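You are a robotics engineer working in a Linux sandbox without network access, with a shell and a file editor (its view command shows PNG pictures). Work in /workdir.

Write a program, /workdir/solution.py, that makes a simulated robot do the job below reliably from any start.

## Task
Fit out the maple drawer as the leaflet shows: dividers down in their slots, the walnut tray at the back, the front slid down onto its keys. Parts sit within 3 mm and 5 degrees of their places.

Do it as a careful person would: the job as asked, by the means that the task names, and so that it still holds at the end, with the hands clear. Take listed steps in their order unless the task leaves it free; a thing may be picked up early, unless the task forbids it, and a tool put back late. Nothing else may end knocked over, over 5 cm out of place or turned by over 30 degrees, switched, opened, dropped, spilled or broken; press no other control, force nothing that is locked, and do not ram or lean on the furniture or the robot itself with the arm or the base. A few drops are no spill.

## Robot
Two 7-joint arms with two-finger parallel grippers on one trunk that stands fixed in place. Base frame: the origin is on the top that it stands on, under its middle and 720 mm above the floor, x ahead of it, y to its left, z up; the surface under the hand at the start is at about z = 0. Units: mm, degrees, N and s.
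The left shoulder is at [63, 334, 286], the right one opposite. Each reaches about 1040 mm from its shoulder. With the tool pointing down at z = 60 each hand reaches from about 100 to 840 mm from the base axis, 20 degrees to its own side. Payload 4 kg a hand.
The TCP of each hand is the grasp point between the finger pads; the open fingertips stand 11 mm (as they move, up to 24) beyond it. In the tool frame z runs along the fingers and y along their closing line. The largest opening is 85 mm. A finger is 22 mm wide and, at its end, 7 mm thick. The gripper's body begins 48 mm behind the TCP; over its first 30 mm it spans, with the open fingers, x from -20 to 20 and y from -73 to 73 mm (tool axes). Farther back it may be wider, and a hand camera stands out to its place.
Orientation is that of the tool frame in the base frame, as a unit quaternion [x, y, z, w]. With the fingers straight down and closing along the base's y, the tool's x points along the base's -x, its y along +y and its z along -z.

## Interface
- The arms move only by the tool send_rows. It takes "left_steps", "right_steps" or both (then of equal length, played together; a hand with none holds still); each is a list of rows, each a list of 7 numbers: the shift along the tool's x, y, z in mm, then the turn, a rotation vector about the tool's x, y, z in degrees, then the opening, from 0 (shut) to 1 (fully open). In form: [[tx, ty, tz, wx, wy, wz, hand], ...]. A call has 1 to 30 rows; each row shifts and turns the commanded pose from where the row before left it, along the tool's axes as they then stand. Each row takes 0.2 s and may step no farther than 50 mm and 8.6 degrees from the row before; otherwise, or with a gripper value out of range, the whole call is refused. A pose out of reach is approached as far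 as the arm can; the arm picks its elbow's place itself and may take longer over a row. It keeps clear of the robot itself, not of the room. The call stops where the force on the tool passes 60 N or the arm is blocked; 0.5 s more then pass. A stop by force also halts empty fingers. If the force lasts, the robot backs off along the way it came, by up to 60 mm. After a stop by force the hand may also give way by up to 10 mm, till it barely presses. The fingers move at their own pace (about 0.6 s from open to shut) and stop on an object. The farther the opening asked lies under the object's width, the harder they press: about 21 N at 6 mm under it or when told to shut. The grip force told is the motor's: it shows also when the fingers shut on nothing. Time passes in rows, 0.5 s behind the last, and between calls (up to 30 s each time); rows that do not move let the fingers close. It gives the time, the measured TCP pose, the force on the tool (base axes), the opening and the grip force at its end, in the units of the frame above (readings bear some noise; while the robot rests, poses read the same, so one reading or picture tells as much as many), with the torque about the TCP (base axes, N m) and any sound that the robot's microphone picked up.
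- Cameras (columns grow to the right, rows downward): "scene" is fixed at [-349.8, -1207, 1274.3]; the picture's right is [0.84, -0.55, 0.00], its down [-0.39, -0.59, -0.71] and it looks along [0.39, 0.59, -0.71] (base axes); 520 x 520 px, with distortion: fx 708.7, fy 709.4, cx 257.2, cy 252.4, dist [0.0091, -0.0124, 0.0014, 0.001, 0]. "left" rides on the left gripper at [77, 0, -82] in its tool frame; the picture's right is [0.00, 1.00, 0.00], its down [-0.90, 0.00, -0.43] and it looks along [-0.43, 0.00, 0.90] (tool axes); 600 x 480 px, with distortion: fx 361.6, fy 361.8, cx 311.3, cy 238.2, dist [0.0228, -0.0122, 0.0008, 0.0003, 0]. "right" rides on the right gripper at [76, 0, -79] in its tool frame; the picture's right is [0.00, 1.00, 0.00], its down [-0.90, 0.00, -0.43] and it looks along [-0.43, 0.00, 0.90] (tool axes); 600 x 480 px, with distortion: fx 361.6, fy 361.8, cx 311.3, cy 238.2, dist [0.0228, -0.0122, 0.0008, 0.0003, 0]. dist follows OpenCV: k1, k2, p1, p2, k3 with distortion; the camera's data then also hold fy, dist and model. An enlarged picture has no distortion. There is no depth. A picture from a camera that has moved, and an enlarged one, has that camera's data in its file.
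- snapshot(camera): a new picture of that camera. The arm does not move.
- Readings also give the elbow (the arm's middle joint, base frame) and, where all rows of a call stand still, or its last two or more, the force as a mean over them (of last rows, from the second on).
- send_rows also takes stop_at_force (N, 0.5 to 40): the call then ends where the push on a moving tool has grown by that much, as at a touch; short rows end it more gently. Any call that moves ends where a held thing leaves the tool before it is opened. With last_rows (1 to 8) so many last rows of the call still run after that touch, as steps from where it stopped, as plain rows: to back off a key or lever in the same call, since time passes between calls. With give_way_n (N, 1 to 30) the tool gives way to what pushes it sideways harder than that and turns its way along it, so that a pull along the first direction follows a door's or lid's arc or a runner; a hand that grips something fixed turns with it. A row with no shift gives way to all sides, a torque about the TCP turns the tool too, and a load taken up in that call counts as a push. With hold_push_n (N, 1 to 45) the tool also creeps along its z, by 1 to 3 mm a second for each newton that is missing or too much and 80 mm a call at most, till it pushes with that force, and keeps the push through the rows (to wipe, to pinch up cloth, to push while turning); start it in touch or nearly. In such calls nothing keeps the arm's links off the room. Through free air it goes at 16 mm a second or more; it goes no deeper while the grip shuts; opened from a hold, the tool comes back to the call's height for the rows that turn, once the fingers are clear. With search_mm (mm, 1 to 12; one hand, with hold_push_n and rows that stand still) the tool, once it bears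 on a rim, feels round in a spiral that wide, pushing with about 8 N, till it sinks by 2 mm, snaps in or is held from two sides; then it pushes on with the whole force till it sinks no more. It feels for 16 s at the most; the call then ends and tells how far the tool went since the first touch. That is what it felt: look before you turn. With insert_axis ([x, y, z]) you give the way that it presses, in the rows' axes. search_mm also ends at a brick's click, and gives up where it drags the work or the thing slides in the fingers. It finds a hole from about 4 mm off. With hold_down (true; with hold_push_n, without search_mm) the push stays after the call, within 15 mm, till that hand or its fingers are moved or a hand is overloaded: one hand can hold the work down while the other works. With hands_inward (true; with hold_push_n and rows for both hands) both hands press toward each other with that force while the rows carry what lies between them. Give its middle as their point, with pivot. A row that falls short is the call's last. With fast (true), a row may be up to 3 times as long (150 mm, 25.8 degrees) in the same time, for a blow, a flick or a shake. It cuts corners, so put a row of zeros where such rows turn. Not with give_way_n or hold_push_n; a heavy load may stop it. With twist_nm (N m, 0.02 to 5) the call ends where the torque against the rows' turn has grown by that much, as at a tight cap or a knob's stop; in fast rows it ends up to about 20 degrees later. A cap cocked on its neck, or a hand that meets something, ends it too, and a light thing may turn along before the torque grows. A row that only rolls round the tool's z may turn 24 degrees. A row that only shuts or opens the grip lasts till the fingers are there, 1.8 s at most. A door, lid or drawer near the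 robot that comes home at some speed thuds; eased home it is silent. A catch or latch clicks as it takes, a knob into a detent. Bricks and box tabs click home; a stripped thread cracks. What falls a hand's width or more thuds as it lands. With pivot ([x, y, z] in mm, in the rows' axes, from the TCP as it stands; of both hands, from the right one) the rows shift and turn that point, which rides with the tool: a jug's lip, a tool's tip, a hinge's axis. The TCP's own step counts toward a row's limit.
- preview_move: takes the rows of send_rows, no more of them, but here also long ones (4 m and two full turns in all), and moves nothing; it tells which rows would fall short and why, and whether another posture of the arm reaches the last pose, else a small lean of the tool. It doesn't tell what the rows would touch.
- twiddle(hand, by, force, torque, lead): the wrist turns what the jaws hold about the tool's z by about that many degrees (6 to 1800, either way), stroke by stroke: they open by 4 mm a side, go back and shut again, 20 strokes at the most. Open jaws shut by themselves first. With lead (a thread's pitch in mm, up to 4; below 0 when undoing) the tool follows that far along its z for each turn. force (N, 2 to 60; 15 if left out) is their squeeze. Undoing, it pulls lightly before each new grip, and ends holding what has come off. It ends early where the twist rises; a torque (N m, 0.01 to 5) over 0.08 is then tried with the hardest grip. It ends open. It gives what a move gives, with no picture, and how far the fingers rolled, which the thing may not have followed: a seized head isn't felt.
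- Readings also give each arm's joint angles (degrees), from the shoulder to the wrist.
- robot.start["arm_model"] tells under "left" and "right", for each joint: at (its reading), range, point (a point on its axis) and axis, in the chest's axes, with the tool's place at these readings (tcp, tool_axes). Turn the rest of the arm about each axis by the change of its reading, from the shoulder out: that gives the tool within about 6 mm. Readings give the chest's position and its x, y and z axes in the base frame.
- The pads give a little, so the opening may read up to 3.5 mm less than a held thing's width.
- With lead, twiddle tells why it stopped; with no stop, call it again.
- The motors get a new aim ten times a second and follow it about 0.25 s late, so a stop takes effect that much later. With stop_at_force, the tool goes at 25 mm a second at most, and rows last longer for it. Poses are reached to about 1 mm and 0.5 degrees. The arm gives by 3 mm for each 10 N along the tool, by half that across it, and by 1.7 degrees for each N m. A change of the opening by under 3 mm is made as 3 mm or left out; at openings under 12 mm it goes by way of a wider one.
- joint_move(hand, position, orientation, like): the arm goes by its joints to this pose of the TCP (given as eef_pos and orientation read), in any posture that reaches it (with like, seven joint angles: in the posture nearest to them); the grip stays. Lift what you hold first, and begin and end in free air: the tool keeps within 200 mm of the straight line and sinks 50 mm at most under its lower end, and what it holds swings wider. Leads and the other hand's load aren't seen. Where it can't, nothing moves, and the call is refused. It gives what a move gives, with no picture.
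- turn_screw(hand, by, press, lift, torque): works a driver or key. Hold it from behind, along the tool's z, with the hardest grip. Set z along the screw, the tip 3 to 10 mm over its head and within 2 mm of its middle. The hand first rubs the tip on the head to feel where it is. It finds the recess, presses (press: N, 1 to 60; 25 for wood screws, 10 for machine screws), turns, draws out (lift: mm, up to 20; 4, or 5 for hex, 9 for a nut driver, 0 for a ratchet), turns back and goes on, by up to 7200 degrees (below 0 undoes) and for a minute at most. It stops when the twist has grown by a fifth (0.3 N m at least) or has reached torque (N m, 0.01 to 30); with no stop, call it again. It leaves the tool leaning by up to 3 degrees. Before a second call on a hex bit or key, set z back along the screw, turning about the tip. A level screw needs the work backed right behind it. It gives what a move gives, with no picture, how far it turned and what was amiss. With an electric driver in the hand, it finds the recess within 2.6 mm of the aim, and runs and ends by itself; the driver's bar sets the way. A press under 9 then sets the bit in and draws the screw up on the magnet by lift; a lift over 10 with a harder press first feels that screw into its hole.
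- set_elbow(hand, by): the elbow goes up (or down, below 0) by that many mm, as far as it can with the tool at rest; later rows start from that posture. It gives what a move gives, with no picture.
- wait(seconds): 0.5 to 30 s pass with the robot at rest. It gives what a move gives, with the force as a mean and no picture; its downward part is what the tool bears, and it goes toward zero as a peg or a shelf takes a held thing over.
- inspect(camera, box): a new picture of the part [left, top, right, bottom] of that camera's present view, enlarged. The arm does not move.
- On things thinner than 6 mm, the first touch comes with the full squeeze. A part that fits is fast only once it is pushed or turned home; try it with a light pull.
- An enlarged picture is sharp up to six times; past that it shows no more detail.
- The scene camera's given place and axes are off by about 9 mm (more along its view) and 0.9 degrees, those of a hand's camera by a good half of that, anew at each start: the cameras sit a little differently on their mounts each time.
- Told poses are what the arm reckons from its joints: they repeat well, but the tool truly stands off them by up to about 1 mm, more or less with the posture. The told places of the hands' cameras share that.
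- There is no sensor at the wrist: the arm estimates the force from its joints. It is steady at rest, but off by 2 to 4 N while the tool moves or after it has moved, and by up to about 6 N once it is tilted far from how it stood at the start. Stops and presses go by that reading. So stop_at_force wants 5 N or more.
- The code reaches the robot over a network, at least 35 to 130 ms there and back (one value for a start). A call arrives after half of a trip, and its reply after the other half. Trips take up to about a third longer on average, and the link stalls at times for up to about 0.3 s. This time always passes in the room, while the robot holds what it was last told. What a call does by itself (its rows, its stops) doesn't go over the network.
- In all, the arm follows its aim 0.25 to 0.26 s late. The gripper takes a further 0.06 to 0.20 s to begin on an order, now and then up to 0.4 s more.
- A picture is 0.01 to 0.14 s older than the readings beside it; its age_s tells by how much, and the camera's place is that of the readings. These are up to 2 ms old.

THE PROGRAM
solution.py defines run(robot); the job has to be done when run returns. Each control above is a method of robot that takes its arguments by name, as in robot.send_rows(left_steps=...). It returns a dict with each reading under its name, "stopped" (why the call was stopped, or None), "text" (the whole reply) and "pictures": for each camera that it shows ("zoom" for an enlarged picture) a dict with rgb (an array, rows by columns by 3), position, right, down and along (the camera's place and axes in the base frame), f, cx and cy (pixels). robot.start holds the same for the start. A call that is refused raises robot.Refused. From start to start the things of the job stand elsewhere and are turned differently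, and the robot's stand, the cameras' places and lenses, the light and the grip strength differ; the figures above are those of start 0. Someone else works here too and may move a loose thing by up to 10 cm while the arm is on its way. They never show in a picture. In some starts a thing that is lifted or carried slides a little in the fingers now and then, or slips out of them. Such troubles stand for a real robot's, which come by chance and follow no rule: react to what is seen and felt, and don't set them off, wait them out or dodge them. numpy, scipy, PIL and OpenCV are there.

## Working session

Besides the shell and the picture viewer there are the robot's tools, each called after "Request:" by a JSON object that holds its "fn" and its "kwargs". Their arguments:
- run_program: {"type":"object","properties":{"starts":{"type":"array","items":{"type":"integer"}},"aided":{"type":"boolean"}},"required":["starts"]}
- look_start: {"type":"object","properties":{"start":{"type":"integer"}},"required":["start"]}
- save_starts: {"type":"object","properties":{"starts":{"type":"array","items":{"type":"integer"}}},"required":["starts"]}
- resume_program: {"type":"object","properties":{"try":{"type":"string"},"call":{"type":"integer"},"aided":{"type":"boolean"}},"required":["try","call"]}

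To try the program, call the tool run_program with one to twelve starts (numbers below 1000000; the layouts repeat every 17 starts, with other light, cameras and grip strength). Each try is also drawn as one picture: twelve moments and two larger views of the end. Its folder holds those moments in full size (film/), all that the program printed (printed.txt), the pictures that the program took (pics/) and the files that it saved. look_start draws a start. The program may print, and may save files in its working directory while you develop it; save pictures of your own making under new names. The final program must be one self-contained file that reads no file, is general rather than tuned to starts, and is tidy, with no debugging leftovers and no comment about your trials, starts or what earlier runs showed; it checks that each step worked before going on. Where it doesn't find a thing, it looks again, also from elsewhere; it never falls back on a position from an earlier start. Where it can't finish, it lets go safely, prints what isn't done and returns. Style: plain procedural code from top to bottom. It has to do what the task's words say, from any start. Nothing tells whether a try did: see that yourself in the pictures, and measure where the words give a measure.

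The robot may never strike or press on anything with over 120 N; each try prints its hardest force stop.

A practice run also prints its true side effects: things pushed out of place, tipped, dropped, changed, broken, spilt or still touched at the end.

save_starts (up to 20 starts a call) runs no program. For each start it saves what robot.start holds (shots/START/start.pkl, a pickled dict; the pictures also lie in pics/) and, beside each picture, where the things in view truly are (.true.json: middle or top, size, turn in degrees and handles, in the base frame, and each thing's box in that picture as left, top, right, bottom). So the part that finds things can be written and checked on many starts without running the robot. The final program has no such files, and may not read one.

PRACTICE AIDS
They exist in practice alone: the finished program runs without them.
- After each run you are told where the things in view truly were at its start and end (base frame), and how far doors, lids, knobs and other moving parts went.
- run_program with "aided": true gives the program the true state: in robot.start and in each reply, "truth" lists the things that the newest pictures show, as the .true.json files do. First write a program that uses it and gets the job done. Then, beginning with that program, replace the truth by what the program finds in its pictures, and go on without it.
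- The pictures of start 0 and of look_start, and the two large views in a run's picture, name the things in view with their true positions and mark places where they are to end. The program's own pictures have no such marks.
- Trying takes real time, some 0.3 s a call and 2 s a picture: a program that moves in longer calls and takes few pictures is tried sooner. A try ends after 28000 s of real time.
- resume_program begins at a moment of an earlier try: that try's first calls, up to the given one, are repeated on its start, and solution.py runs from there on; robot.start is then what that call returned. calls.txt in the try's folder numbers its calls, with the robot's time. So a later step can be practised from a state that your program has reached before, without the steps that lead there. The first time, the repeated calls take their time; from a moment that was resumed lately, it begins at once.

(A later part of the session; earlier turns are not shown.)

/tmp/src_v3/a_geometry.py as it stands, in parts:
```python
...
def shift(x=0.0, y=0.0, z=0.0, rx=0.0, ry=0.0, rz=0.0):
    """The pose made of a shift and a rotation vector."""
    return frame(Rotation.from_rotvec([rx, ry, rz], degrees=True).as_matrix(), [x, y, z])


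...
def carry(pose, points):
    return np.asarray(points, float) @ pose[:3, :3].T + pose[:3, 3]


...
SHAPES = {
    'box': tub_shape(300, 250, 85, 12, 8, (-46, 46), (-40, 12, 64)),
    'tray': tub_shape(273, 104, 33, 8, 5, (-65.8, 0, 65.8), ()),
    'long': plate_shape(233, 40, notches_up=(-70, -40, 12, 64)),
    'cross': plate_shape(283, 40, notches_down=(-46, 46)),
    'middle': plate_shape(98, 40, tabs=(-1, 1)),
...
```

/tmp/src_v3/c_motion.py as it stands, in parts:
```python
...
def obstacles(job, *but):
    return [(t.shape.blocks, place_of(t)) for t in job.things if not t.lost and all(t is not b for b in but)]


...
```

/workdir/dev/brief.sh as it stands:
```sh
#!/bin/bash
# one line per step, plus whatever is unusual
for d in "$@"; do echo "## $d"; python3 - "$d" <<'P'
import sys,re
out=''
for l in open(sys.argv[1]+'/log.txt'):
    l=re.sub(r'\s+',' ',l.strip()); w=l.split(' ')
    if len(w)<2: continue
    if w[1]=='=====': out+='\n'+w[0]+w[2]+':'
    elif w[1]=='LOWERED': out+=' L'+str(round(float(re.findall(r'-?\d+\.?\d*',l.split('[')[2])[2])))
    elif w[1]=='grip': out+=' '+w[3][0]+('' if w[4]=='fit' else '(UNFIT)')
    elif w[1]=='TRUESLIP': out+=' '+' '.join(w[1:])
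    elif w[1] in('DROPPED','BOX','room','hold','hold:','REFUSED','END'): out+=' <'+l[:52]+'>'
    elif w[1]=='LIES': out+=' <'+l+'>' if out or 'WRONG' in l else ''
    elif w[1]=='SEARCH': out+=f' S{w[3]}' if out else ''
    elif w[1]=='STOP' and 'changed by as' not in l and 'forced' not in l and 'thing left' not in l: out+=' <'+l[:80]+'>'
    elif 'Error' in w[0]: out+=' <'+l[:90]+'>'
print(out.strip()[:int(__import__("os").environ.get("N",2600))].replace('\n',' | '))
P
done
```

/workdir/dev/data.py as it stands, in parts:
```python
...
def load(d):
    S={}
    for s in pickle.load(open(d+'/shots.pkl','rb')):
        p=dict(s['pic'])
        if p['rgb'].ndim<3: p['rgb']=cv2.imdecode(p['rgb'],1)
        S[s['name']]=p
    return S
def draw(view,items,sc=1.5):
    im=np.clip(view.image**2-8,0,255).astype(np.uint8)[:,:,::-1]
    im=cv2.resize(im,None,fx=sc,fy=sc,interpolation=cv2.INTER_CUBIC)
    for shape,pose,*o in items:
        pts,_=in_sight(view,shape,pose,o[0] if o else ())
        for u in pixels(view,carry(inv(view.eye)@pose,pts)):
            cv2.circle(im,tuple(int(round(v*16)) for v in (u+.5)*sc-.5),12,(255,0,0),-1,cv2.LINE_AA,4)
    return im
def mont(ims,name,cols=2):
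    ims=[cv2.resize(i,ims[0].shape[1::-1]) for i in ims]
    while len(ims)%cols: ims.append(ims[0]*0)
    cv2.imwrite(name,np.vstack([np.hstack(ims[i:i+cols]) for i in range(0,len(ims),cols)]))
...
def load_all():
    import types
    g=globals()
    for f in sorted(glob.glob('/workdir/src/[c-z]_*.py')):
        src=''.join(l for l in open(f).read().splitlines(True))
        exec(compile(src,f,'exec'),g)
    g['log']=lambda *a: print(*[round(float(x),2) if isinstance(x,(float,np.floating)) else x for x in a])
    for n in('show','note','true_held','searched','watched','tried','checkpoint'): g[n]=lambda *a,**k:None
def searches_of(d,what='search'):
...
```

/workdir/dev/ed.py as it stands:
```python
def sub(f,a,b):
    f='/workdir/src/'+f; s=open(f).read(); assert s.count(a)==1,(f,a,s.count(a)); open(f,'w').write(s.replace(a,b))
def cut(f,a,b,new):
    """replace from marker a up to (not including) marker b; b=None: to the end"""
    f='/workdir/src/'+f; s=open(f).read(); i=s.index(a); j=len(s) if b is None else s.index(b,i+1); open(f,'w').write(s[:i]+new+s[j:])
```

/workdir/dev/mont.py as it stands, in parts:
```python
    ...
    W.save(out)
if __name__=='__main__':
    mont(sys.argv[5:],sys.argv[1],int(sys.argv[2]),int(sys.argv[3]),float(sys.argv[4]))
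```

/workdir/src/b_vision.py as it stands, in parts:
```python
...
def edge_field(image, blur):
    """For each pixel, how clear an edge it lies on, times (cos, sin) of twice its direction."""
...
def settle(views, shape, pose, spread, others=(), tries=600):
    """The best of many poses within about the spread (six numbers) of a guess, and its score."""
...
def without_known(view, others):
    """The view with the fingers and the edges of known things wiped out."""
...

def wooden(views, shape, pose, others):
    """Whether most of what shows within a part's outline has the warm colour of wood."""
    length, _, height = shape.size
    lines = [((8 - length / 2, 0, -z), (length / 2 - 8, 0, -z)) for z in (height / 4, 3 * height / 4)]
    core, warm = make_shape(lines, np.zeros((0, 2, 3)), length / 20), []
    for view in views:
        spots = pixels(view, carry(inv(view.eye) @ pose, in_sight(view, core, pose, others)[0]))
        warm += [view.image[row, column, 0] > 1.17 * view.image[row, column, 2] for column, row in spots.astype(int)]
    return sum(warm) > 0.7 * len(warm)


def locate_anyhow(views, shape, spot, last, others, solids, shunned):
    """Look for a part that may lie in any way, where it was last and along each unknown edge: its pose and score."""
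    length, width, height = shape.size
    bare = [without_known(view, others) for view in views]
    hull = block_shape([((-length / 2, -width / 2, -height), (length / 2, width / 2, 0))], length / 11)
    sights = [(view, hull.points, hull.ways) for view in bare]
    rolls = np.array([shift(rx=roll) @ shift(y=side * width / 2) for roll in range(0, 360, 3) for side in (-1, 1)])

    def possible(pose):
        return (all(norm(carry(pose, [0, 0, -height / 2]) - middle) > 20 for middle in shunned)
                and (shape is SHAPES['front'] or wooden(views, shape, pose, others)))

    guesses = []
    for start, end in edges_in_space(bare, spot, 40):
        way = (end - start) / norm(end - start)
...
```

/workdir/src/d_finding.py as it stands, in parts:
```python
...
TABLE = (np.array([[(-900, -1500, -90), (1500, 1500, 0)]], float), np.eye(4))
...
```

```bash
cd /workdir; sed -i 's/\[:2600\]/[:int(__import__("os").environ.get("N",2600))]/; s/+l\[:70\]+/+l[:52]+/; s/+l\[:110\]+/+l[:80]+/' dev/brief.sh; sed -i "s/elif w\[1\]=='STOP' and 'changed by as' not in l/elif w[1]=='STOP' and 'changed by as' not in l and 'forced' not in l and 'thing left' not in l/; s/('DROPPED','BOX','room','hold','REFUSED','SOUND','END')/('DROPPED','BOX','room','hold','hold:','REFUSED','END')/" dev/brief.sh; N=2200 dev/brief.sh runs/021_*
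```

```text
## runs/021_start1
[66]long: l <[73] DROPPED long [ 373.29 -106.85 154.44]> S0.55 <[86] LIES [365.0, -51.0, 67.0] -2.0 tilt 21 found [365. -51. 67.] tilt 21 OK> r L0 | [110]long: r <[118] DROPPED long [ 379.74 -198.88 154.73]> S0.62 <[130] LIES [370.0, -159.0, 50.0] 0.0 tilt 89 found [ 370. -158. 50.] tilt 89 OK> r(UNFIT) <[136] hold out -12.76 [374.73 12.48 234.89 11.66 57.> l L0 | [170]cross: l L1 | [196]cross: l L58 TRUESLIP [2.7 0.4 0.1] tilt 6 L0 | [237]middle: r <[248] DROPPED middle [ 267.71 -349.99 175.16]> S0.6 <[261] LIES [249.0, -557.0, 16.0] -90.0 tilt 90 found [ 248. -557. 15.] tilt 90 OK> S0.55 <[270] LIES [249.0, -557.0, 16.0] -90.0 tilt 90 found [ 249. -557. 16.] tilt 90 OK> r(UNFIT) <[276] hold out -12.29 [366.06 12.36 235.22 -40.02 -6> l L0 | [306]side: r <[314] DROPPED side [ 272.03 -261.52 171.09]> S0.7 <[324] LIES [155.0, -271.0, 3.0] 162.0 tilt 90 found [ 155. -271. 2.] tilt 90 OK> S0.66 <[334] LIES [155.0, -271.0, 3.0] 162.0 tilt 90 found [ 155. -271. 1.] tilt 90 OK> l(UNFIT) <[335] STOP ["right hand out of reach, approached as far as the arm can: row 21 (> <[339] STOP ['left hand out of reach, approached as far as the arm can: row 9 (ro> S0.66 <[351] LIES [155.0, -271.0, 3.0] 162.0 tilt 90 found [ 155. -271. 1.] tilt 90 OK> l(UNFIT) <[352] STOP ['right hand out of reach, approached as far as the arm can: row 21 (> <[356] STOP ['left hand out of reach, approached as far as the arm can: row 10 (r> S0.66 <[368] LIES [155.0, -271.0, 3.0] 162.0 tilt 90 found [ 155. -271. 2.] tilt 90 OK> l(UNFIT) <[368] hold: nudge [ 0. 20. 0.] [-29.37 -3. -31.99] 4> <[369] STOP ['right hand out of reach, approached as far as the arm can: row 15 (> S0.65 <[378] LIES [155.0, -271.0, 3.0] 162.0 tilt 90 found [ 155. -271. 2.] tilt 90 OK> l(UNFIT) <[379] STOP ["right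 hand out of reach, approached as far as the arm can: row 21 (> <[383] STOP ['left hand out of reach, approached as far as the arm can: row 10 (r> S0.48 <[395] LIES [155.0, -271.0, 3.0] 162.0 tilt 90 found [ 288. -417. 16.] tilt 135 WRONG> S0.32 <[404] LIES [155.0, -271.0, 3.0] 162.0 tilt 90 found [ 72. -285. 53.] tilt 91 WRONG> S0.3 <[412] LIES [155.0, -271.0, 3.0] 162.0 tilt 90 found [ 368. -415. 26.] tilt 169 WRONG> S0.53 <[422]
## runs/021_start12
[56]long: <[56] room 3.89 [-4. -6.93 0. ] 0.0> l L0 | [92]long: r <[102] DROPPED long [371.68 -42.34 154.14]> S0.6 <[112] LIES [364.0, -19.0, 51.0] -4.0 tilt 89 found [364. -20. 50.] tilt 90 OK> r(UNFIT) <[118] hold out -12.76 [374.73 12.48 234.89 11.66 57.> l TRUESLIP [ 3.8 -0.4 0.6] tilt 0 L0 | [152]cross: r <[166] DROPPED cross [399.62 114.96 163.3 ]> S0.65 <[182] LIES [376.0, 210.0, 21.0] -15.0 tilt 90 found [375. 211. 20.] tilt 91 OK> l(UNFIT) <[188] hold out -11.92 [366.49 -11.8 235.76 -8.42 -53> r L0 | [221]cross: l L1 | [250]middle: l L0 | [275]side: l L0 | [301]side: r <[312] DROPPED side [ 330.05 -172.46 165.01]> S0.7 <[324] LIES [381.0, -219.0, 8.0] -6.0 tilt 90 found [ 381. -220. 8.] tilt 93 OK> r(UNFIT) <[330] hold out -12.82 [366.06 12.36 235.22 -40.02 -6> l L0 | [362]tray: l <[372] DROPPED tray [378.28 -41.46 158.35]> S0.55 <[388] LIES [399.0, -101.0, 94.0] -45.0 tilt 16 found [ 398. -102. 93.] tilt 164 OK> <[388] hold: nudge [ 0. 10. 0.] [ 1.51 1.14 -33. ] 34> S0.52 <[403] LIES [399.0, -101.0, 94.0] -45.0 tilt 16 found [ 399. -102. 93.] tilt 164 OK> <[403] hold: nudge [ 0. 10. 0.] [ 1.51 1.14 -33. ] 34> S0.52 <[416] LIES [399.0, -101.0, 94.0] -45.0 tilt 16 found [ 399. -103. 93.] tilt 164 OK> <[416] hold: nudge [ 0. 10. 0.] [ 1.5 1.15 -33. ] 34.> S0.53 <[431] LIES [399.0, -101.0, 94.0] -45.0 tilt 16 found [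 399. -102. 93.] tilt 164 OK> <[431] hold: nudge [ 0. 10. 0.] [ 1.52 1.11 -33. ] 34> S0.0 <[446] LIES [399.0, -101.0, 94.0] -45.0 tilt 16 found [ 0. 0. -16.] tilt 0 WRONG> S0.38 <[457] LIES [399.0, -101.0, 94.0] -45.0 tilt 16 found [ 417. -121. 99.] tilt 164 WRONG> <[457] hold: nudge [-20. 34.64 0. ] [ 1.51 1.14 -33. > S0.0 <[470] LIES [398.0, -101.0, 94.0] -45.0 tilt 16 found [ 0. 0. -16.] tilt 0 WRONG> S0.38 <[480] LIES [398.0, -101.0, 94.0] -45.0 tilt 16 found [ 414. -117. 98.] tilt 164 WRONG> <[480] hold: nudge [-20. 34.64 0. ] [ 1.52 1.14 -33. > S0.0 <[493] LIES [398.0, -101.0, 94.0] -45.0 tilt 16 found [ 0. 0. -16.] tilt 0 WRONG> S0.0 <[504] LIES [398.0, -101.0, 94.0] -45.0 tilt 16 found [ 0. 0. -16.] tilt 0 WRONG> S0.38 <[512] LIES [398.0, -101.0, 94.0] -45.0 tilt 16 found [412. -97. 116.] tilt 161 WRONG> S0.25 <[521] LIES [398.0, -101.0, 94.0] -45.0 
## runs/021_start13
[75]long: l L0 | [99]long: l <[106] DROPPED long [356.59 238.47 75.86]> S0.54 <[116] LIES [355.0, 240.0, 26.0] 0.0 tilt 0 found [357. 239. 27.] tilt 0 OK> l L1 | [142]cross: r L1 | [171]cross: r L0 | [199]middle: r L0 | [224]side: r L0 | [250]side: r L0 | [276]tray: r L0 | [301]slat: r <[309] DROPPED slat [ 334.41 -118.8 142.18]> S0.58 <[319] LIES [315.0, -152.0, 77.0] -91.0 tilt 94 found [ 315. -151. 77.] tilt 94 OK> r(UNFIT) <[326] hold out -11.66 [373.31 8.74 230.42 11.66 57.6> <[330] hold out -14.35 [373.31 8.74 230.42 11.66 57.6> <[334] hold: set down [150. 300. 26.06 0. 180. 0. ]> <[335] STOP ['right hand out of reach, approached as far as the arm can: row 24 (> <[337] STOP ['right hand out of reach, approached as far as the arm can: row 1 (r> S0.6 <[351] LIES [161.0, 244.0, 3.0] 141.0 tilt 90 found [162. 243. 2.] tilt 89 OK> <[351] hold: nudge [10. 0. 0.] [ 28.51 3. -13.94] 83.> <[352] STOP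 ['left hand out of reach, approached as far as the arm can: row 17 (r> <[353] STOP ["left hand out of reach, approached as far as the arm can: row 10 (r> S0.6 <[362] LIES [161.0, 244.0, 3.0] 141.0 tilt 90 found [162. 243. 2.] tilt 90 OK> r(UNFIT) <[366] REFUSED joint_move it found no way there; noth> <[371] hold out -13.11 [373.31 8.74 230.42 11.66 57.6> <[372] DROPPED slat [185.49 223.93 146.42]> S0.57 <[385] LIES [174.0, 227.0, 3.0] 129.0 tilt 90 found [175. 226. 2.] tilt 88 OK> <[385] hold: nudge [10. 0. 0.] [ 28.5 3. -22.3] 68.95> <[386] STOP ['left hand out of reach, approached as far as the arm can: row 17 (r> <[388] STOP ['left hand out of reach, approached as far as the arm can: row 5 (ro> <[390] STOP ["left hand out of reach, approached as far as the arm can: row 12 (r> S0.51 <[399] LIES [174.0, 227.0, 3.0] 129.0 tilt 90 found [175. 226. 2.] tilt 87 OK> r(UNFIT) <[403] REFUSED joint_move it found no way there; noth> <[408] hold out -13.1 [373.31 8.74 230.42 11.66 57.61> <[409] DROPPED slat [194.49 203.31 148.43]> S0.54 <[422] LIES [179.0, 226.0, 3.0] 121.0 tilt 90 found [179. 225. 4.] tilt 81 OK> r(UNFIT) <[426] REFUSED joint_move it found no way there; noth> <[431] hold out -13.11 [373.31 8.74 230.42 11.66 57.6> <[434] REFUSED joint_move it found no way there; noth> l L1 | [46
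## runs/021_start2
[58]long: <[58] room 6.44 [ -6. -10.39 0. ] 0.0> l L0 | [94]long: r L0 | [123]cross: r L0 | [154]cross: r L1 | [180]middle: r L0 | [206]side: r L0 | [235]side: r <[243] DROPPED side [ 305.61 -218.44 166.75]> S0.55 <[253] LIES [299.0, -348.0, 32.0] -83.0 tilt 91 found [ 298. -348. 31.] tilt 91 OK> S0.67 <[262] LIES [299.0, -348.0, 32.0] -83.0 tilt 91 found [ 299. -349. 32.] tilt 91 OK> r(UNFIT) <[268] hold out -13.1 [374.73 12.48 234.89 11.66 57.6> l L1 | [300]tray: r L1 | [328]slat: r <[337] DROPPED slat [ 397.47 -115.72 152.47]> S0.38 <[347] LIES [298.0, -235.0, 3.0] 34.0 tilt 90 found [ 520. -142. 11.] tilt 172 WRONG> S0.46 <[356] LIES [298.0, -235.0, 3.0] 34.0 tilt 90 found [537. -16. 17.] tilt 159 WRONG> S0.48 <[366] LIES [298.0, -235.0, 3.0] 34.0 tilt 90 found [532. -73. 8.] tilt 170 WRONG> <[366] hold: nudge [-10. -17.32 0. ] [ 0.01 -3. -5.98> S0.5 <[379] LIES [298.0, -235.0, 3.0] 34.0 tilt 90 found [ 527. -130. 9.] tilt 170 WRONG> r S0.39 <[395] LIES [298.0, -235.0, 3.0] 34.0 tilt 90 found [ 535. -116. 10.] tilt 131 WRONG> <[395] hold: nudge [-15. -25.98 0. ] [ 0.17 -3. -19.7> S0.35 <[409] LIES [298.0, -235.0, 3.0] 34.0 tilt 90 found [ 535. -119. 10.] tilt 50 WRONG> S0.45 <[417] LIES [298.0, -235.0, 3.0] 34.0 tilt 90 found [538. -76. 17.] tilt 157 WRONG> r S0.4 <[430] LIES [298.0, -235.0, 3.0] 34.0 tilt 90 found [549. 49. 4.] tilt 96 WRONG> S0.39 <[440] LIES [298.0, -235.0, 3.0] 34.0 tilt 90 found [550. 51. 5.] tilt 80 WRONG> <[440] hold: nudge [-20. 0. 0.] [-0. 3. -5.05] 8.62> S0.39 <[458] LIES [298.0, -235.0, 3.0] 34.0 tilt 90 found [549. 52. 6.] tilt 100 WRONG> <[458] hold: nudge [-20. 0. 0.] [ 0. -3. -5.05] 9.04> S0.39 <[476] LIES [298.0, -235.0, 3.0] 34.0 tilt 90 found [549. 51. 6.] tilt 101 WRONG> <[476] hold: nudge [-20. 0. 0.] [-0. 3. -5.02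] 9.08> S0.35 <[494] LIES [298.0, -235.0, 3.0] 34.0 tilt 90 found [549. 49. 7.] tilt 74 WRONG> S0.33 <[502] LIES [298.0, -235.0, 3.0] 34.0 tilt 90 found [376. 32. 68.] tilt 36 WRONG> S0.47 <[514] LIES [298.0, -235.0, 3.0] 34.0 tilt 90 found [ 527. -158. 17.] tilt 157 WRONG> r S0.41 <[525] LIES [298.0, -235.0, 3.0] 34.0 tilt 90 found [ 531. -155. 18.] tilt 172 WRONG> r S0.53 <[540] LIES [298.0, -235.0, 3.0] 34.0 tilt 90 found [5
## runs/021_start5
[55]long: l L0 | [81]long: l <[89] DROPPED long [289.27 -56.71 171.82]> S0.7 <[102] LIES [293.0, -9.0, 45.0] -24.0 tilt 96 found [293. -10. 44.] tilt 97 OK> r(UNFIT) <[108] hold out -12.76 [374.73 12.48 234.89 11.66 57.> l L0 | [141]cross: r L1 | [173]cross: r L1 | [201]middle: r <[211] DROPPED middle [271.19 14.56 178.5 ]> S0.47 <[222] LIES [272.0, -88.0, 50.0] -19.0 tilt 47 found [274. -89. 49.] tilt 47 OK> l TRUESLIP [-2.2 -0.3 5. ] tilt 1 L0 | [246]side: r L0 | [272]side: r L1 | [300]tray: r L0 | [324]slat: r <[332] DROPPED slat [ 204.25 -110.19 158.06]> S0.6 <[342] LIES [231.0, -308.0, 3.0] 73.0 tilt 90 found [ 230. -309. 2.] tilt 93 OK> S0.63 <[351] LIES [231.0, -308.0, 3.0] 73.0 tilt 90 found [ 230. -308. 2.] tilt 93 OK> <[351] hold: nudge [ 0. 20. 0.] [-28.5 -3. -5.43] 46.> <[356] STOP ['right hand out of reach, approached as far as the arm can: row 1 (r> <[357] STOP ['right hand out of reach, approached as far as the arm can: row 2 (r> <[359] STOP ['right hand out of reach, approached as far as the arm can: row 3 (r> S0.62 <[369] LIES [231.0, -308.0, 3.0] 73.0 tilt 90 found [ 231. -308. 2.] tilt 93 OK> <[369] hold: nudge [10. 17.32 0. ] [-28.48 -3. -5.43]> <[372] STOP ['right hand out of reach, approached as far as the arm can: row 1 (r> <[373] STOP ['right hand out of reach, approached as far as the arm can: row 2 (r>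 <[375] STOP ['right hand out of reach, approached as far as the arm can: row 5 (r> S0.64 <[385] LIES [231.0, -308.0, 3.0] 73.0 tilt 90 found [ 230. -308. 2.] tilt 91 OK> <[385] hold: nudge [10. 17.32 0. ] [28.5 3. -5.55] 46> <[388] STOP ['right hand out of reach, approached as far as the arm can: row 1 (r> <[389] STOP ['right hand out of reach, approached as far as the arm can: row 2 (r> <[391] STOP ['right hand out of reach, approached as far as the arm can: row 5 (r> S0.62 <[401] LIES [231.0, -308.0, 3.0] 73.0 tilt 90 found [ 231. -308. 2.] tilt 89 OK> <[401] hold: nudge [10. 17.32 0. ] [28.5 3. -5.53] 46> <[404] STOP ['right hand out of reach, approached as far as the arm can: row 1 (r> <[405] STOP ['right hand out of reach, approached as far as the arm can: row 2 (r> <[407] STOP ['right hand out of reach, approached as far as the arm can: row 5 (r> S
## runs/021_start7
[73]long: <[73] room 2.63 [-0. -8. 0.] 0.0> l L1 | [107]long: l L0 | [132]cross: r L0 | [161]cross: r L1 | [187]middle: r L0 | [214]side: r L-1 | [240]side: r L1 | [268]tray: l <[281] DROPPED tray [ 313.51 -220.04 164. ]> S0.54 <[295] LIES [311.0, -274.0, 17.0] 16.0 tilt 0 found [ 311. -273. 15.] tilt 1 OK> r L0 | [319]slat: r L0 | [343]slat: r <[351] DROPPED slat [ 397.92 -213.19 160.4 ]> S0.43 <[361] LIES [422.0, -320.0, 3.0] -88.0 tilt 90 found [ 422. -319. 1.] tilt 91 OK> <[361] hold: nudge [-20. 34.64 0. ] [ 0.02 3. -13.94]> S0.49 <[376] LIES [406.0, -290.0, 3.0] -88.0 tilt 90 found [ 407. -288. -1.] tilt 91 WRONG> <[376] hold: nudge [ 0. 10. 0.] [ -0.07 3. -13.93] 57> S0.4 <[389] LIES [455.0, -269.0, 3.0] -82.0 tilt 90 found [ 455. -269. 4.] tilt 100 OK> r(UNFIT) <[397] hold out -13.11 [373.31 8.74 230.42 11.66 57.6> l TRUESLIP [ 2.4 -0.7 -2.2] tilt 180 TRUESLIP [-0.7 -1. -0.2] tilt 179 L0 | [425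]slat: r L1 | [449]front: l <[458] DROPPED front [337.92 126.19 207.66]> S0.62 <[468] LIES [346.0, 255.0, 71.0] -173.0 tilt 0 found [345. 255. 71.] tilt 0 OK> S0.58 <[477] LIES [346.0, 255.0, 71.0] -173.0 tilt 0 found [345. 255. 71.] tilt 0 OK> l L14 <[506] END 1539 s real>
```

```bash
cd /workdir; cat > /tmp/t33.py <<'P'
exec(open('/workdir/dev/data.py').read()); load_all()
S=searches_of('runs/021_start2'); s=next(x for x in S if x.kind=='slat'); s2=[x for x in S if x.kind=='slat'][2]
o=obstacles(s.job); T=shift(298,-235,3,rz=34)@shift(rx=90)@shift(z=14)
P,sc=settle(s.views,SHAPES['slat'],T,(2,2,2,2,2,2),o); print(sc,s.spot)
ims=[draw(v,[(SHAPES['slat'],P,o),(SHAPES['slat'],s.pose,o)],1) for v in s.views]+[draw(v,[(SHAPES['slat'],s2.pose,o)],1) for v in s2.views[:2]]
mont(ims,'/tmp/m.jpg',3)
P
python3 /tmp/t33.py; tail -32 runs/021_start13/log.txt | cut -c1-170 | grep -v travel
```

```text
0.5315574096129821 [ 397.99 -115.84   40.  ]
[723] refit box 0.33 [ 0.62 -0.14 -0.3  -0.    0.11 -0.03]
[725] BOX again 0.34 [-0.69 -1.31  0.29  0.09 -0.11  0.08]
[727] BOX again 0.31 [-0.74 -1.49 -0.34  0.09 -0.11 -0.07]
[729] BOX again 0.37 [-1.11 -0.35 -0.65  0.09 -0.11 -0.04]
[729] refit box 0.42 [ 0.32 -0.21  0.34  0.01 -0.03  0.16]
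[731] BOX again 0.29 [-0.05 -1.13  0.47  0.09 -0.11 -0.09]
[731] Traceback (most recent call last):
  File "solution.py", line 1443, in run
    assemble(job)
    ~~~~~~~~^^^^^
  File "solution.py", line 1424, in assemble
    fit_part(job, thing, parent, [seat for seat in seats if all(norm(seat[:3, 3] - spot) > 20 for spot in taken)])
    ~~~~~~~~^^^^^^^^^^^^^^^^^^^^^^^^^^^^^^^^^^^^^^^^^^^^^^^^^^^^^^^^^^^^^^^^^^^^^^^^^^^^^^^^^^^^^^^^^^^^^^^^^^^^^^
  File "solution.py", line 1367, in fit_part
    search(job, thing if thing.lost else next(t for t in job.things if t.lost))
    ~~~~~~^^^^^^^^^^^^^^^^^^^^^^^^^^^^^^^^^^^^^^^^^^^^^^^^^^^^^^^^^^^^^^^^^^^^^
  File "solution.py", line 873, in search
    find_box(job, hand)
    ~~~~~~~~^^^^^^^^^^^
  File "solution.py", line 827, in find_box
    raise RuntimeError('the box is not to be seen')
RuntimeError: the box is not to be seen

[733] unwind [-76.9, 16.8, 1.4, 98.9, -16.3, 92.5, -27.9] [-78.  17.   0.  99. -16.  92. -28.] [ 0.75  0.26  0.01 -0.32 -0.2  -0.25] None
[734] END 2431 s real
```

View /tmp/m.jpg

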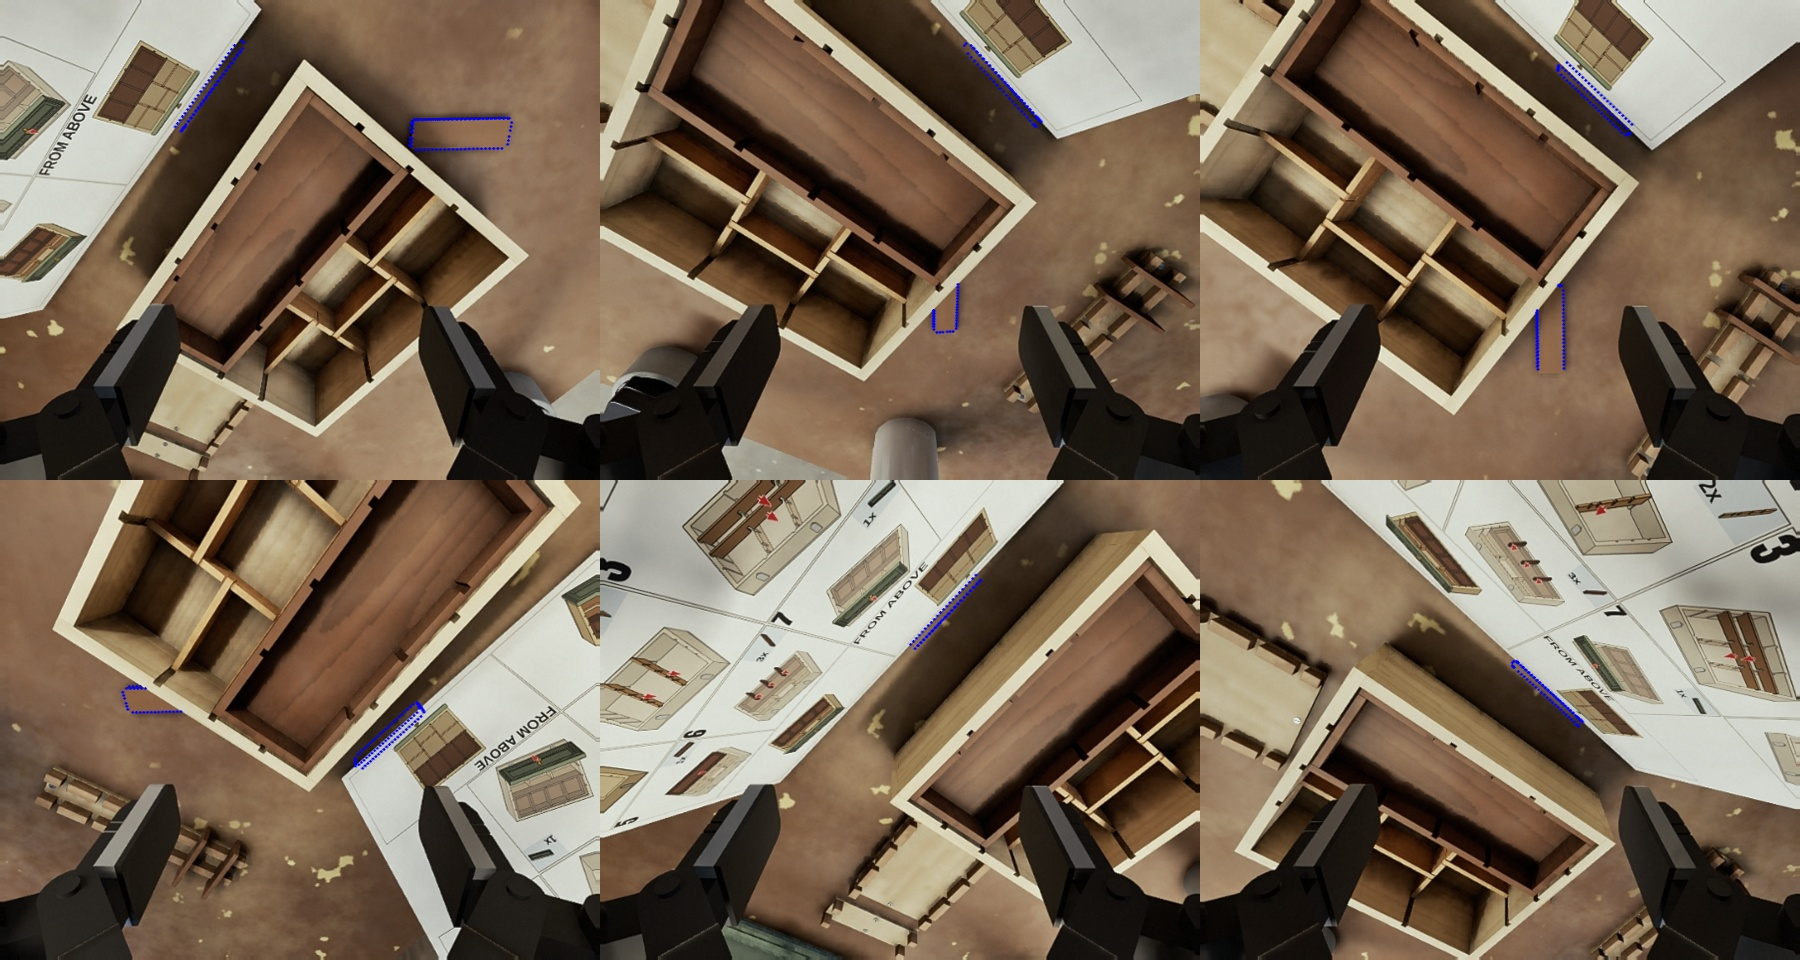

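```bash
cd /workdir; sed -n '/^\[319\] LIES/,/^\[337\]/p' runs/021_start13/log.txt | cut -c1-200; echo; sed -n '/^\[362\] LIES/,/^\[372\] DROP/p' runs/021_start13/log.txt | cut -c1-200; echo;  sed -n '/^\[334\] LIES/,/^\[341\]/p' runs/021_start1/log.txt | cut -c1-260; echo; sed -n '/^\[351\] LIES/,/^\[360\]/p' runs/021_start5/log.txt | cut -c1-260
```

```text
[319] LIES [315.0, -152.0, 77.0] -91.0 tilt 94 found [ 315. -151.   77.] tilt 94 OK
[319] grip slat right UNFIT 44/44 w 28.0 [-32.  -7.  14.  88. -20. -20.] room 3.2 turn 140
[321] travel right [ 306. -125.  190.] 91 True [62.2, 8.9, 21.9, 121.5, 0.5, 47.7, -129.8]
[322] refit slat 0.66 [ 0.05  0.21  0.17 -0.03 -0.07  0.01]
[325] closed 28.1 21.9 [-0.04  0.27  0.28 -0.12  0.1   0.16] [0.0, 3.1, -0.1]
[326] hold out -11.66 [373.31   8.74 230.42  11.66  57.61 151.62]
[327] travel right [346.  -3. 230.] 172 True [-11.5, 28.7, -33.7, 119.5, -57.1, 47.3, 17.6]
[329] refit slat 0.54 [ -0.94   3.65  -0.47 -12.57   0.29   0.65]
[330] hold out -14.35 [373.31   8.74 230.42  11.66  57.61 151.62]
[331] travel right [346.   0. 232.] 168 True [4.8, 23.3, -20.2, 111.8, -45.7, 53.3, -4.9]
[333] refit slat 0.58 [-0.41 -0.12  0.05  0.77 -0.23 -0.01]
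[334] hold: set down [150.   300.    26.06   0.   180.     0.  ]
[335] STOP  ['right hand out of reach, approached as far as the arm can: row 24 (row 24: the arm would meet the other arm; short by 13.0 mm and 7.0 degrees)']
[335] travel right [150. 300.  51.] 0 False [64.6, 54.4, -31.9, 53.2, 24.1, 87.8, 46.7]
[336] SOUND thud
[337] STOP  ['right hand out of reach, approached as far as the arm can: row 1 (row 1: the arm would meet the other arm; short by 15.0 mm and 0.0 degrees)']

[362] LIES [161.0, 244.0, 3.0] 141.0 tilt 90 found [162. 243.   2.] tilt 90 OK
[362] grip slat right UNFIT 42/57 w 28.0 [ -32.   -2.   14.    0.  127. -127.] room 1.1 turn 117
[364] travel left [500. 570. 290.] -100 True [-26.9, 48.6, 37.1, 48.9, -41.7, 117.6, -29.2]
[365] travel right [187. 224. 134.] 141 True [-79.8, -53.5, -125.4, 72.5, -42.6, 75.0, -86.0]
[366] REFUSED joint_move it found no way there; nothing moved
[367] refit slat 0.59 [-1.63  0.03  0.12 -0.    0.06  0.01]
[370] closed 28.1 21.9 [ 0.63  0.2   0.23 -0.18 -0.19 -0.16] [2.1, 1.5, 1.0]
[371] hold out -13.11 [373.31   8.74 230.42  11.66  57.61 151.62]
[372] STOP stopped in row 4 (right hand): the held thing left the tool; the commanded  []
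[372] travel right [334.  -5. 235.] -20 False [-80.9, -51.4, -128.8, 71.6, -38.9, 74.8, -88.0]
[372] DROPPED slat [185.49 223.93 146.42]

[334] LIES [155.0, -271.0, 3.0] 162.0 tilt 90 found [ 155. -271.    1.] tilt 90 OK
[334] grip side left UNFIT 42/59 w 40.0 [-32.   2.  20.  -0. 127. 127.] room 0.8 turn 115
[335] STOP  ["right hand out of reach, approached as far as the arm can: row 21 (row 21: the arm would meet the robot's body; short by 13.0 mm and 4.0 degrees)"]
[335] travel right [ 200. -570.  290.] 67 False [73.1, -87.5, 18.2, 121.3, 34.1, 113.6, 175.2]
[336] unwind [-82.0, -2.3, 6.2, 121.0, -22.1, 80.9, -43.7] [-88.  -2.   0. 121. -22.  81. -44.] [-0.11 -0.34  0.29 -0.05 -0.1  -0.36] None
[337] travel right [ 200. -570.  290.] 67 True [-80.7, 15.7, -1.2, 100.3, -17.1, 91.1, -30.4]
[339] STOP  ['left hand out of reach, approached as far as the arm can: row 9 (row 9: the arm would meet the other arm; short by 6.0 mm and 2.0 degrees)']
[339] travel left [ 125. -260.  132.] -18 False [61.5, 48.6, -44.5, 69.8, 34.0, 74.1, 84.0]
[341] travel left [500. 570. 290.] -99 True [-31.6, 47.0, 25.3, 50.6, -35.3, 113.5, -32.6]

[351] LIES [231.0, -308.0, 3.0] 73.0 tilt 90 found [ 230. -308.    2.] tilt 93 OK
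[351] hold: nudge [ 0. 20.  0.] [-28.5   -3.    -5.43] 46.34
[353] travel right [ 247. -284.  140.] 20 True [-95.0, -27.7, -80.1, 141.5, -36.6, 50.1, -118.0]
[354] unwind [2.0, 2.0, -11.3, 142.7, 0.2, 35.4, -173.3] [  14.    2.    0.  143.    0.   35. -174.] [-0.23  0.1  -0.29 -0.35 -0.06 -0.14] None
[356] STOP  ['right hand out of reach, approached as far as the arm can: row 1 (row 1: joint 4, 7 at its end (1 is at the shoulder); short by 20.0 mm and 0.0 degree']
[357] STOP  ['right hand out of reach, approached as far as the arm can: row 2 (row 2: joint 4, 7 at its end (1 is at the shoulder); short by 5.0 mm and 0.0 degrees']
[358] nudged [ -8.97  17.98 -79.69  -0.11   0.57  -0.16] [2.1, -1.0, 1.6]
[359] STOP  ['right hand out of reach, approached as far as the arm can: row 3 (row 3: joint 7 at its end (1 is at the shoulder); short by 4.0 mm and 0.0 degrees)']
[360] travel right [ 233. -327.  275.] 97 True [109.9, 30.5, 145.7, 127.4, -16.9, 78.9, -39.6]
```

```bash
cd /workdir; cat > /tmp/e5.py <<'P'
exec(open('dev/ed.py').read())
cut('b_vision.py','def wooden(','def locate_anyhow','''def without_paper(view):
    """The view with the leaflet wiped out; it is the only large patch without colour."""
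    pale = np.uint8((view.image[..., 0] < 1.17 * view.image[..., 2]) & (view.image[..., 2] > 5))
    pale = cv2.morphologyEx(pale, cv2.MORPH_CLOSE, np.ones((5, 5)))
    count, patches = cv2.connectedComponents(pale)
    large = np.isin(patches, patches[cv2.erode(pale, np.ones((31, 31))) > 0])
    keep = view.keep & (1 - cv2.dilate(np.uint8(large), np.ones((7, 7))))
    return SimpleNamespace(**{**vars(view), 'field': view.field * keep[..., None], 'keep': keep})


'''.replace('    count, patches = cv2.connectedComponents(pale)\n','    patches = cv2.connectedComponents(pale)[1]\n'))
sub('b_vision.py','''    bare = [without_known(view, others) for view in views]
''','''    bare = [without_known(view, others) for view in views]
    if shape is not SHAPES['front']:
        bare = [without_paper(view) for view in bare]
''')
sub('b_vision.py','''        return (all(norm(carry(pose, [0, 0, -height / 2]) - middle) > 20 for middle in shunned)
                and (shape is SHAPES['front'] or wooden(views, shape, pose, others)))
''','''        return all(norm(carry(pose, [0, 0, -height / 2]) - middle) > 20 for middle in shunned)
''')
P
python3 /tmp/e5.py; cat > /tmp/t34.py <<'P'
exec(open('/workdir/dev/data.py').read()); load_all()
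ims=[]
for d,ks in (('021_start2',(2,4)),('021_start13',(1,-1)),('021_start1',(1,)),('021_start12',(0,))):
    S=searches_of('runs/'+d)
    for k in ks:
        s=S[k]; v=without_paper(without_known(s.views[0],obstacles(s.job)+s.job.racks)); im=draw(v,[],1); im[v.keep==0]=im[v.keep==0]//2+np.uint8([120,0,0]); ims.append(im)
mont(ims,'/tmp/m.jpg',3)
P
python3 /tmp/t34.py
```

```text
(no output)
```

View /tmp/m.jpg

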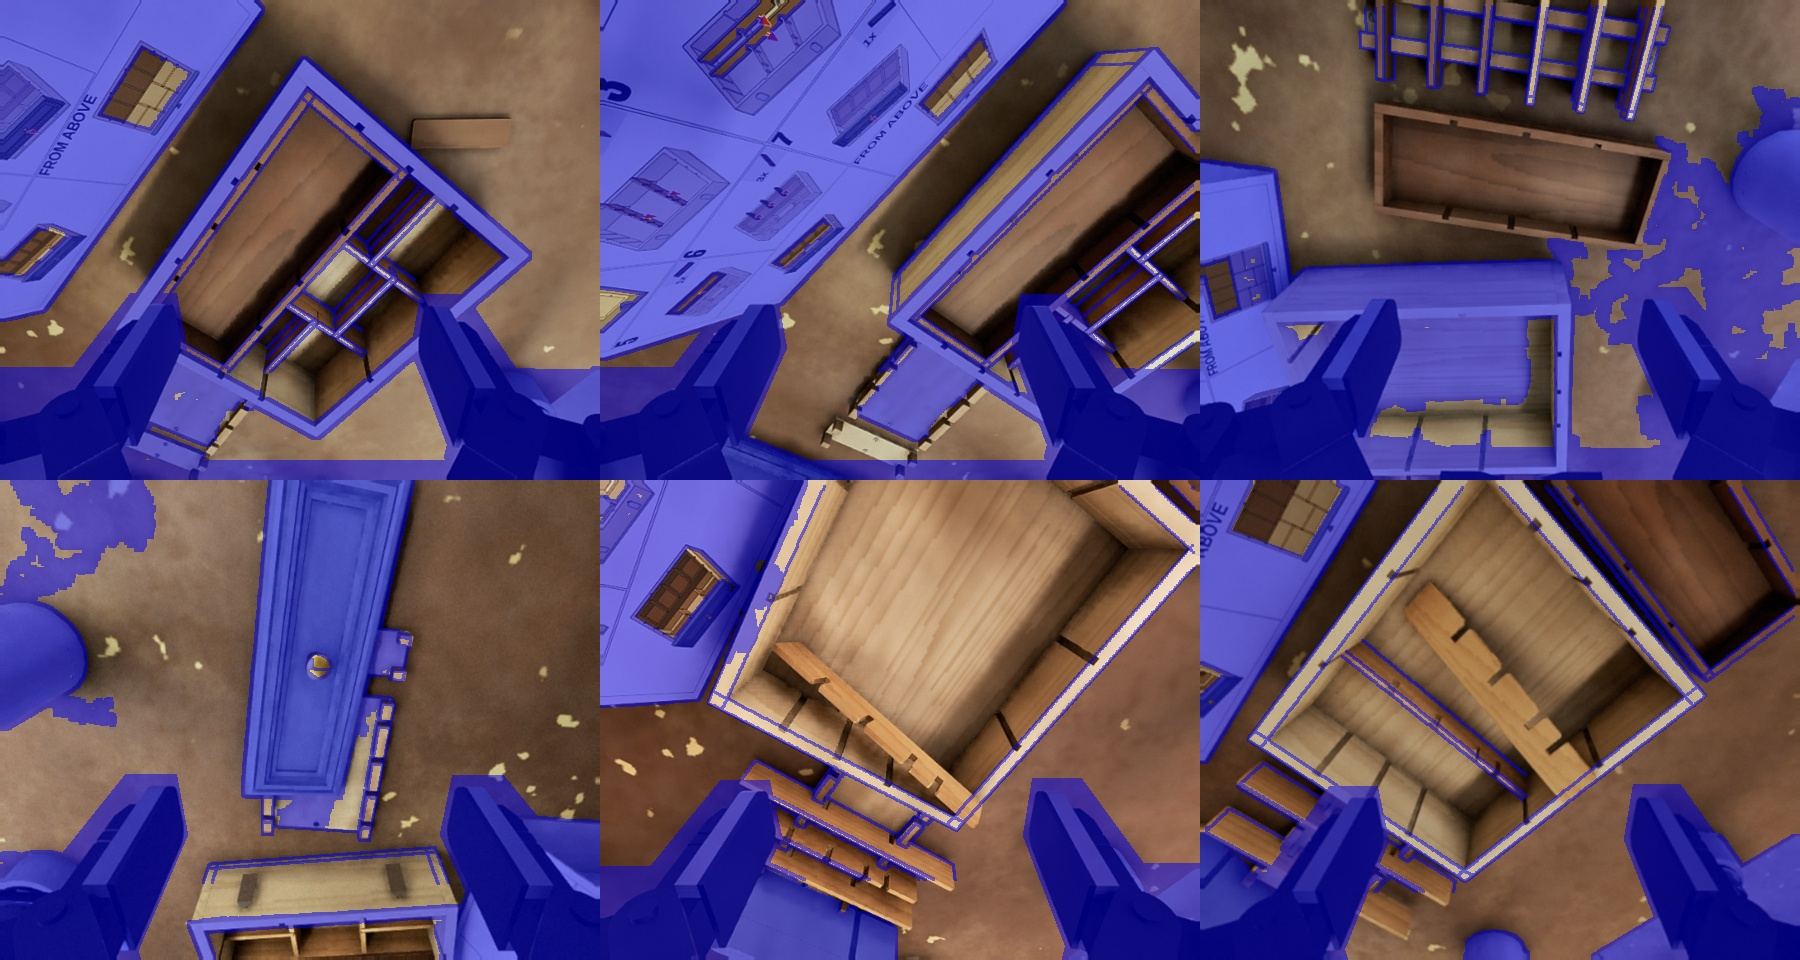

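```bash
cd /workdir; cat > /tmp/e6.py <<'P'
exec(open('dev/ed.py').read())
cut('b_vision.py','def without_paper(','def locate_anyhow','''def without_paper(view):
    """The view with the leaflet wiped out: what is pale, and stands behind the work."""
    rows, columns = np.indices(view.keep.shape)
    rays = np.dstack([columns, rows, np.ones_like(rows)]) @ inv(view.lens).T @ view.eye[:3, :3].T
    far = view.eye[0, 3] + rays[..., 0] * view.eye[2, 3] / np.maximum(-rays[..., 2], 0.01) > 500
    pale = np.uint8(far & (view.image[..., 0] < 1.17 * view.image[..., 2]) & (view.image[..., 2] > 5))
    keep = view.keep & (1 - cv2.dilate(cv2.morphologyEx(pale, cv2.MORPH_OPEN, np.ones((3, 3))), np.ones((9, 9))))
    return SimpleNamespace(**{**vars(view), 'field': view.field * keep[..., None], 'keep': keep})


''')
P
python3 /tmp/e6.py; cat > dev/mksearch.py <<'P'
# collects distinct search cases (with truth) into /tmp/S/*.pkl
exec(open('/workdir/dev/data.py').read()); load_all()
import os
os.makedirs('/tmp/S',exist_ok=True)
for d in sys.argv[1:]:
    try: S=searches_of(d)
    except Exception as e: print(d,e); continue
    seen={}
    for k,s in enumerate(S):
        if not s.truth: continue
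        T=s.truth[0]; key=(s.kind,tuple(np.round(np.array(T['centre'])/4)))
        off=norm(np.array(T['centre'][:2])-s.spot[:2])
        if s.kind in('tray','front') and T['tilt']==0 and seen.get(s.kind) and '021' not in d: continue
        if seen.get(key,0)>=(1 if off<230 else 2) : continue
        seen[key]=seen.get(key,0)+1; seen[s.kind]=1
        for v in s.views: v.image=v.image.astype(np.float16); del v.field
        pickle.dump(s,open(f'/tmp/S/{d[5:]}_{k:02d}.pkl','wb'))
P
cat > dev/evalsearch.py <<'P'
# usage: evalsearch.py [glob] : reruns the general finder on stored cases; prints the bad ones
exec(open('/workdir/dev/data.py').read()); load_all()
from multiprocessing import Pool
def mid(kind,P):
    b=SHAPES[kind].blocks.reshape(-1,3); return carry(P,(b.min(0)+b.max(0))/2)
def case(f):
    s=pickle.load(open(f,'rb'))
    for v in s.views: v.image=v.image.astype(np.float32); v.field=edge_field(v.image,.8)
    return s
def one(f):
    s=case(f); t=time.time(); o=obstacles(s.job)+s.job.racks
    P,sc=locate_anyhow(s.views,SHAPES[s.kind],s.spot,shift(*s.spot),o,o+[TABLE],[])
    T=min(s.truth,key=lambda T:norm(mid(s.kind,P)-T['centre'])); tilt=np.degrees(np.arccos(np.clip(P[2,2],-1,1)))
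    ok=norm(mid(s.kind,P)-T['centre'])<3.5
    return ok,sc,f"{f[7:-4]} {s.kind} true {T['centre']} {T['tilt']} off {norm(np.array(T['centre'][:2])-s.spot[:2]):.0f} found {mid(s.kind,P).round()} {tilt:.0f} score {sc:.2f} {'OK' if ok else 'WRONG'} {time.time()-t:.0f}s"
if __name__=='__main__':
    cv2.setNumThreads(1)
    with Pool(2) as p: R=p.map(one,sorted(glob.glob('/tmp/S/'+(sys.argv[1:] or ['*'])[0]+'.pkl')),1)
    for ok,sc,l in R:
        if not ok or sc<.45: print(l)
    print(sum(r[0] for r in R),'of',len(R),'scores',np.percentile([r[1] for r in R if r[0]],[0,10,50,100]))
P
python3 dev/mksearch.py runs/01[6789]_* runs/021_*; ls /tmp/S | wc -l; OMP_NUM_THREADS=1 python3 dev/evalsearch.py
```

```text
59
017_start8_00 slat true [369.0, -415.0, 20.0] 0 off 1 found [ 371. -416.   19.] 177 score 0.42 OK 7s
017_start8_01 slat true [454.0, -415.0, 20.0] 0 off 2 found [ 455. -416.   19.] 178 score 0.41 OK 7s
019_start8_01 slat true [455.0, -413.0, 20.0] 0 off 6 found [ 456. -413.   18.] 179 score 0.41 OK 6s
021_start13_09 slat true [394.0, -234.0, 3.0] 90 off 126 found [393. -72.  42.] 175 score 0.45 WRONG 6s
021_start13_15 slat true [455.0, -415.0, 20.0] 0 off 1 found [ 455. -414.   19.] 179 score 0.44 OK 5s
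021_start13_16 front true [339.0, 350.0, 35.0] 80 off 67 found [335. 357.  41.] 117 score 0.41 WRONG 8s
021_start13_18 front true [338.0, 350.0, 35.0] 80 off 0 found [333. 350.  28.] 89 score 0.47 WRONG 9s
021_start2_02 slat true [298.0, -235.0, 3.0] 90 off 156 found [ 387. -132.   51.] 94 score 0.35 WRONG 6s
021_start2_04 slat true [298.0, -235.0, 3.0] 90 off 324 found [382. -53.  64.] 147 score 0.35 WRONG 5s
021_start7_03 slat true [422.0, -320.0, 3.0] 90 off 110 found [ 405. -401.   23.] 57 score 0.18 WRONG 6s
021_start7_04 slat true [406.0, -290.0, 3.0] 90 off 33 found [ 407. -289.   -1.] 92 score 0.51 WRONG 6s
021_start7_05 slat true [455.0, -269.0, 3.0] 90 off 52 found [ 455. -269.    4.] 100 score 0.40 OK 6s
52 of 59 scores [0.4  0.46 0.61 0.72]
```

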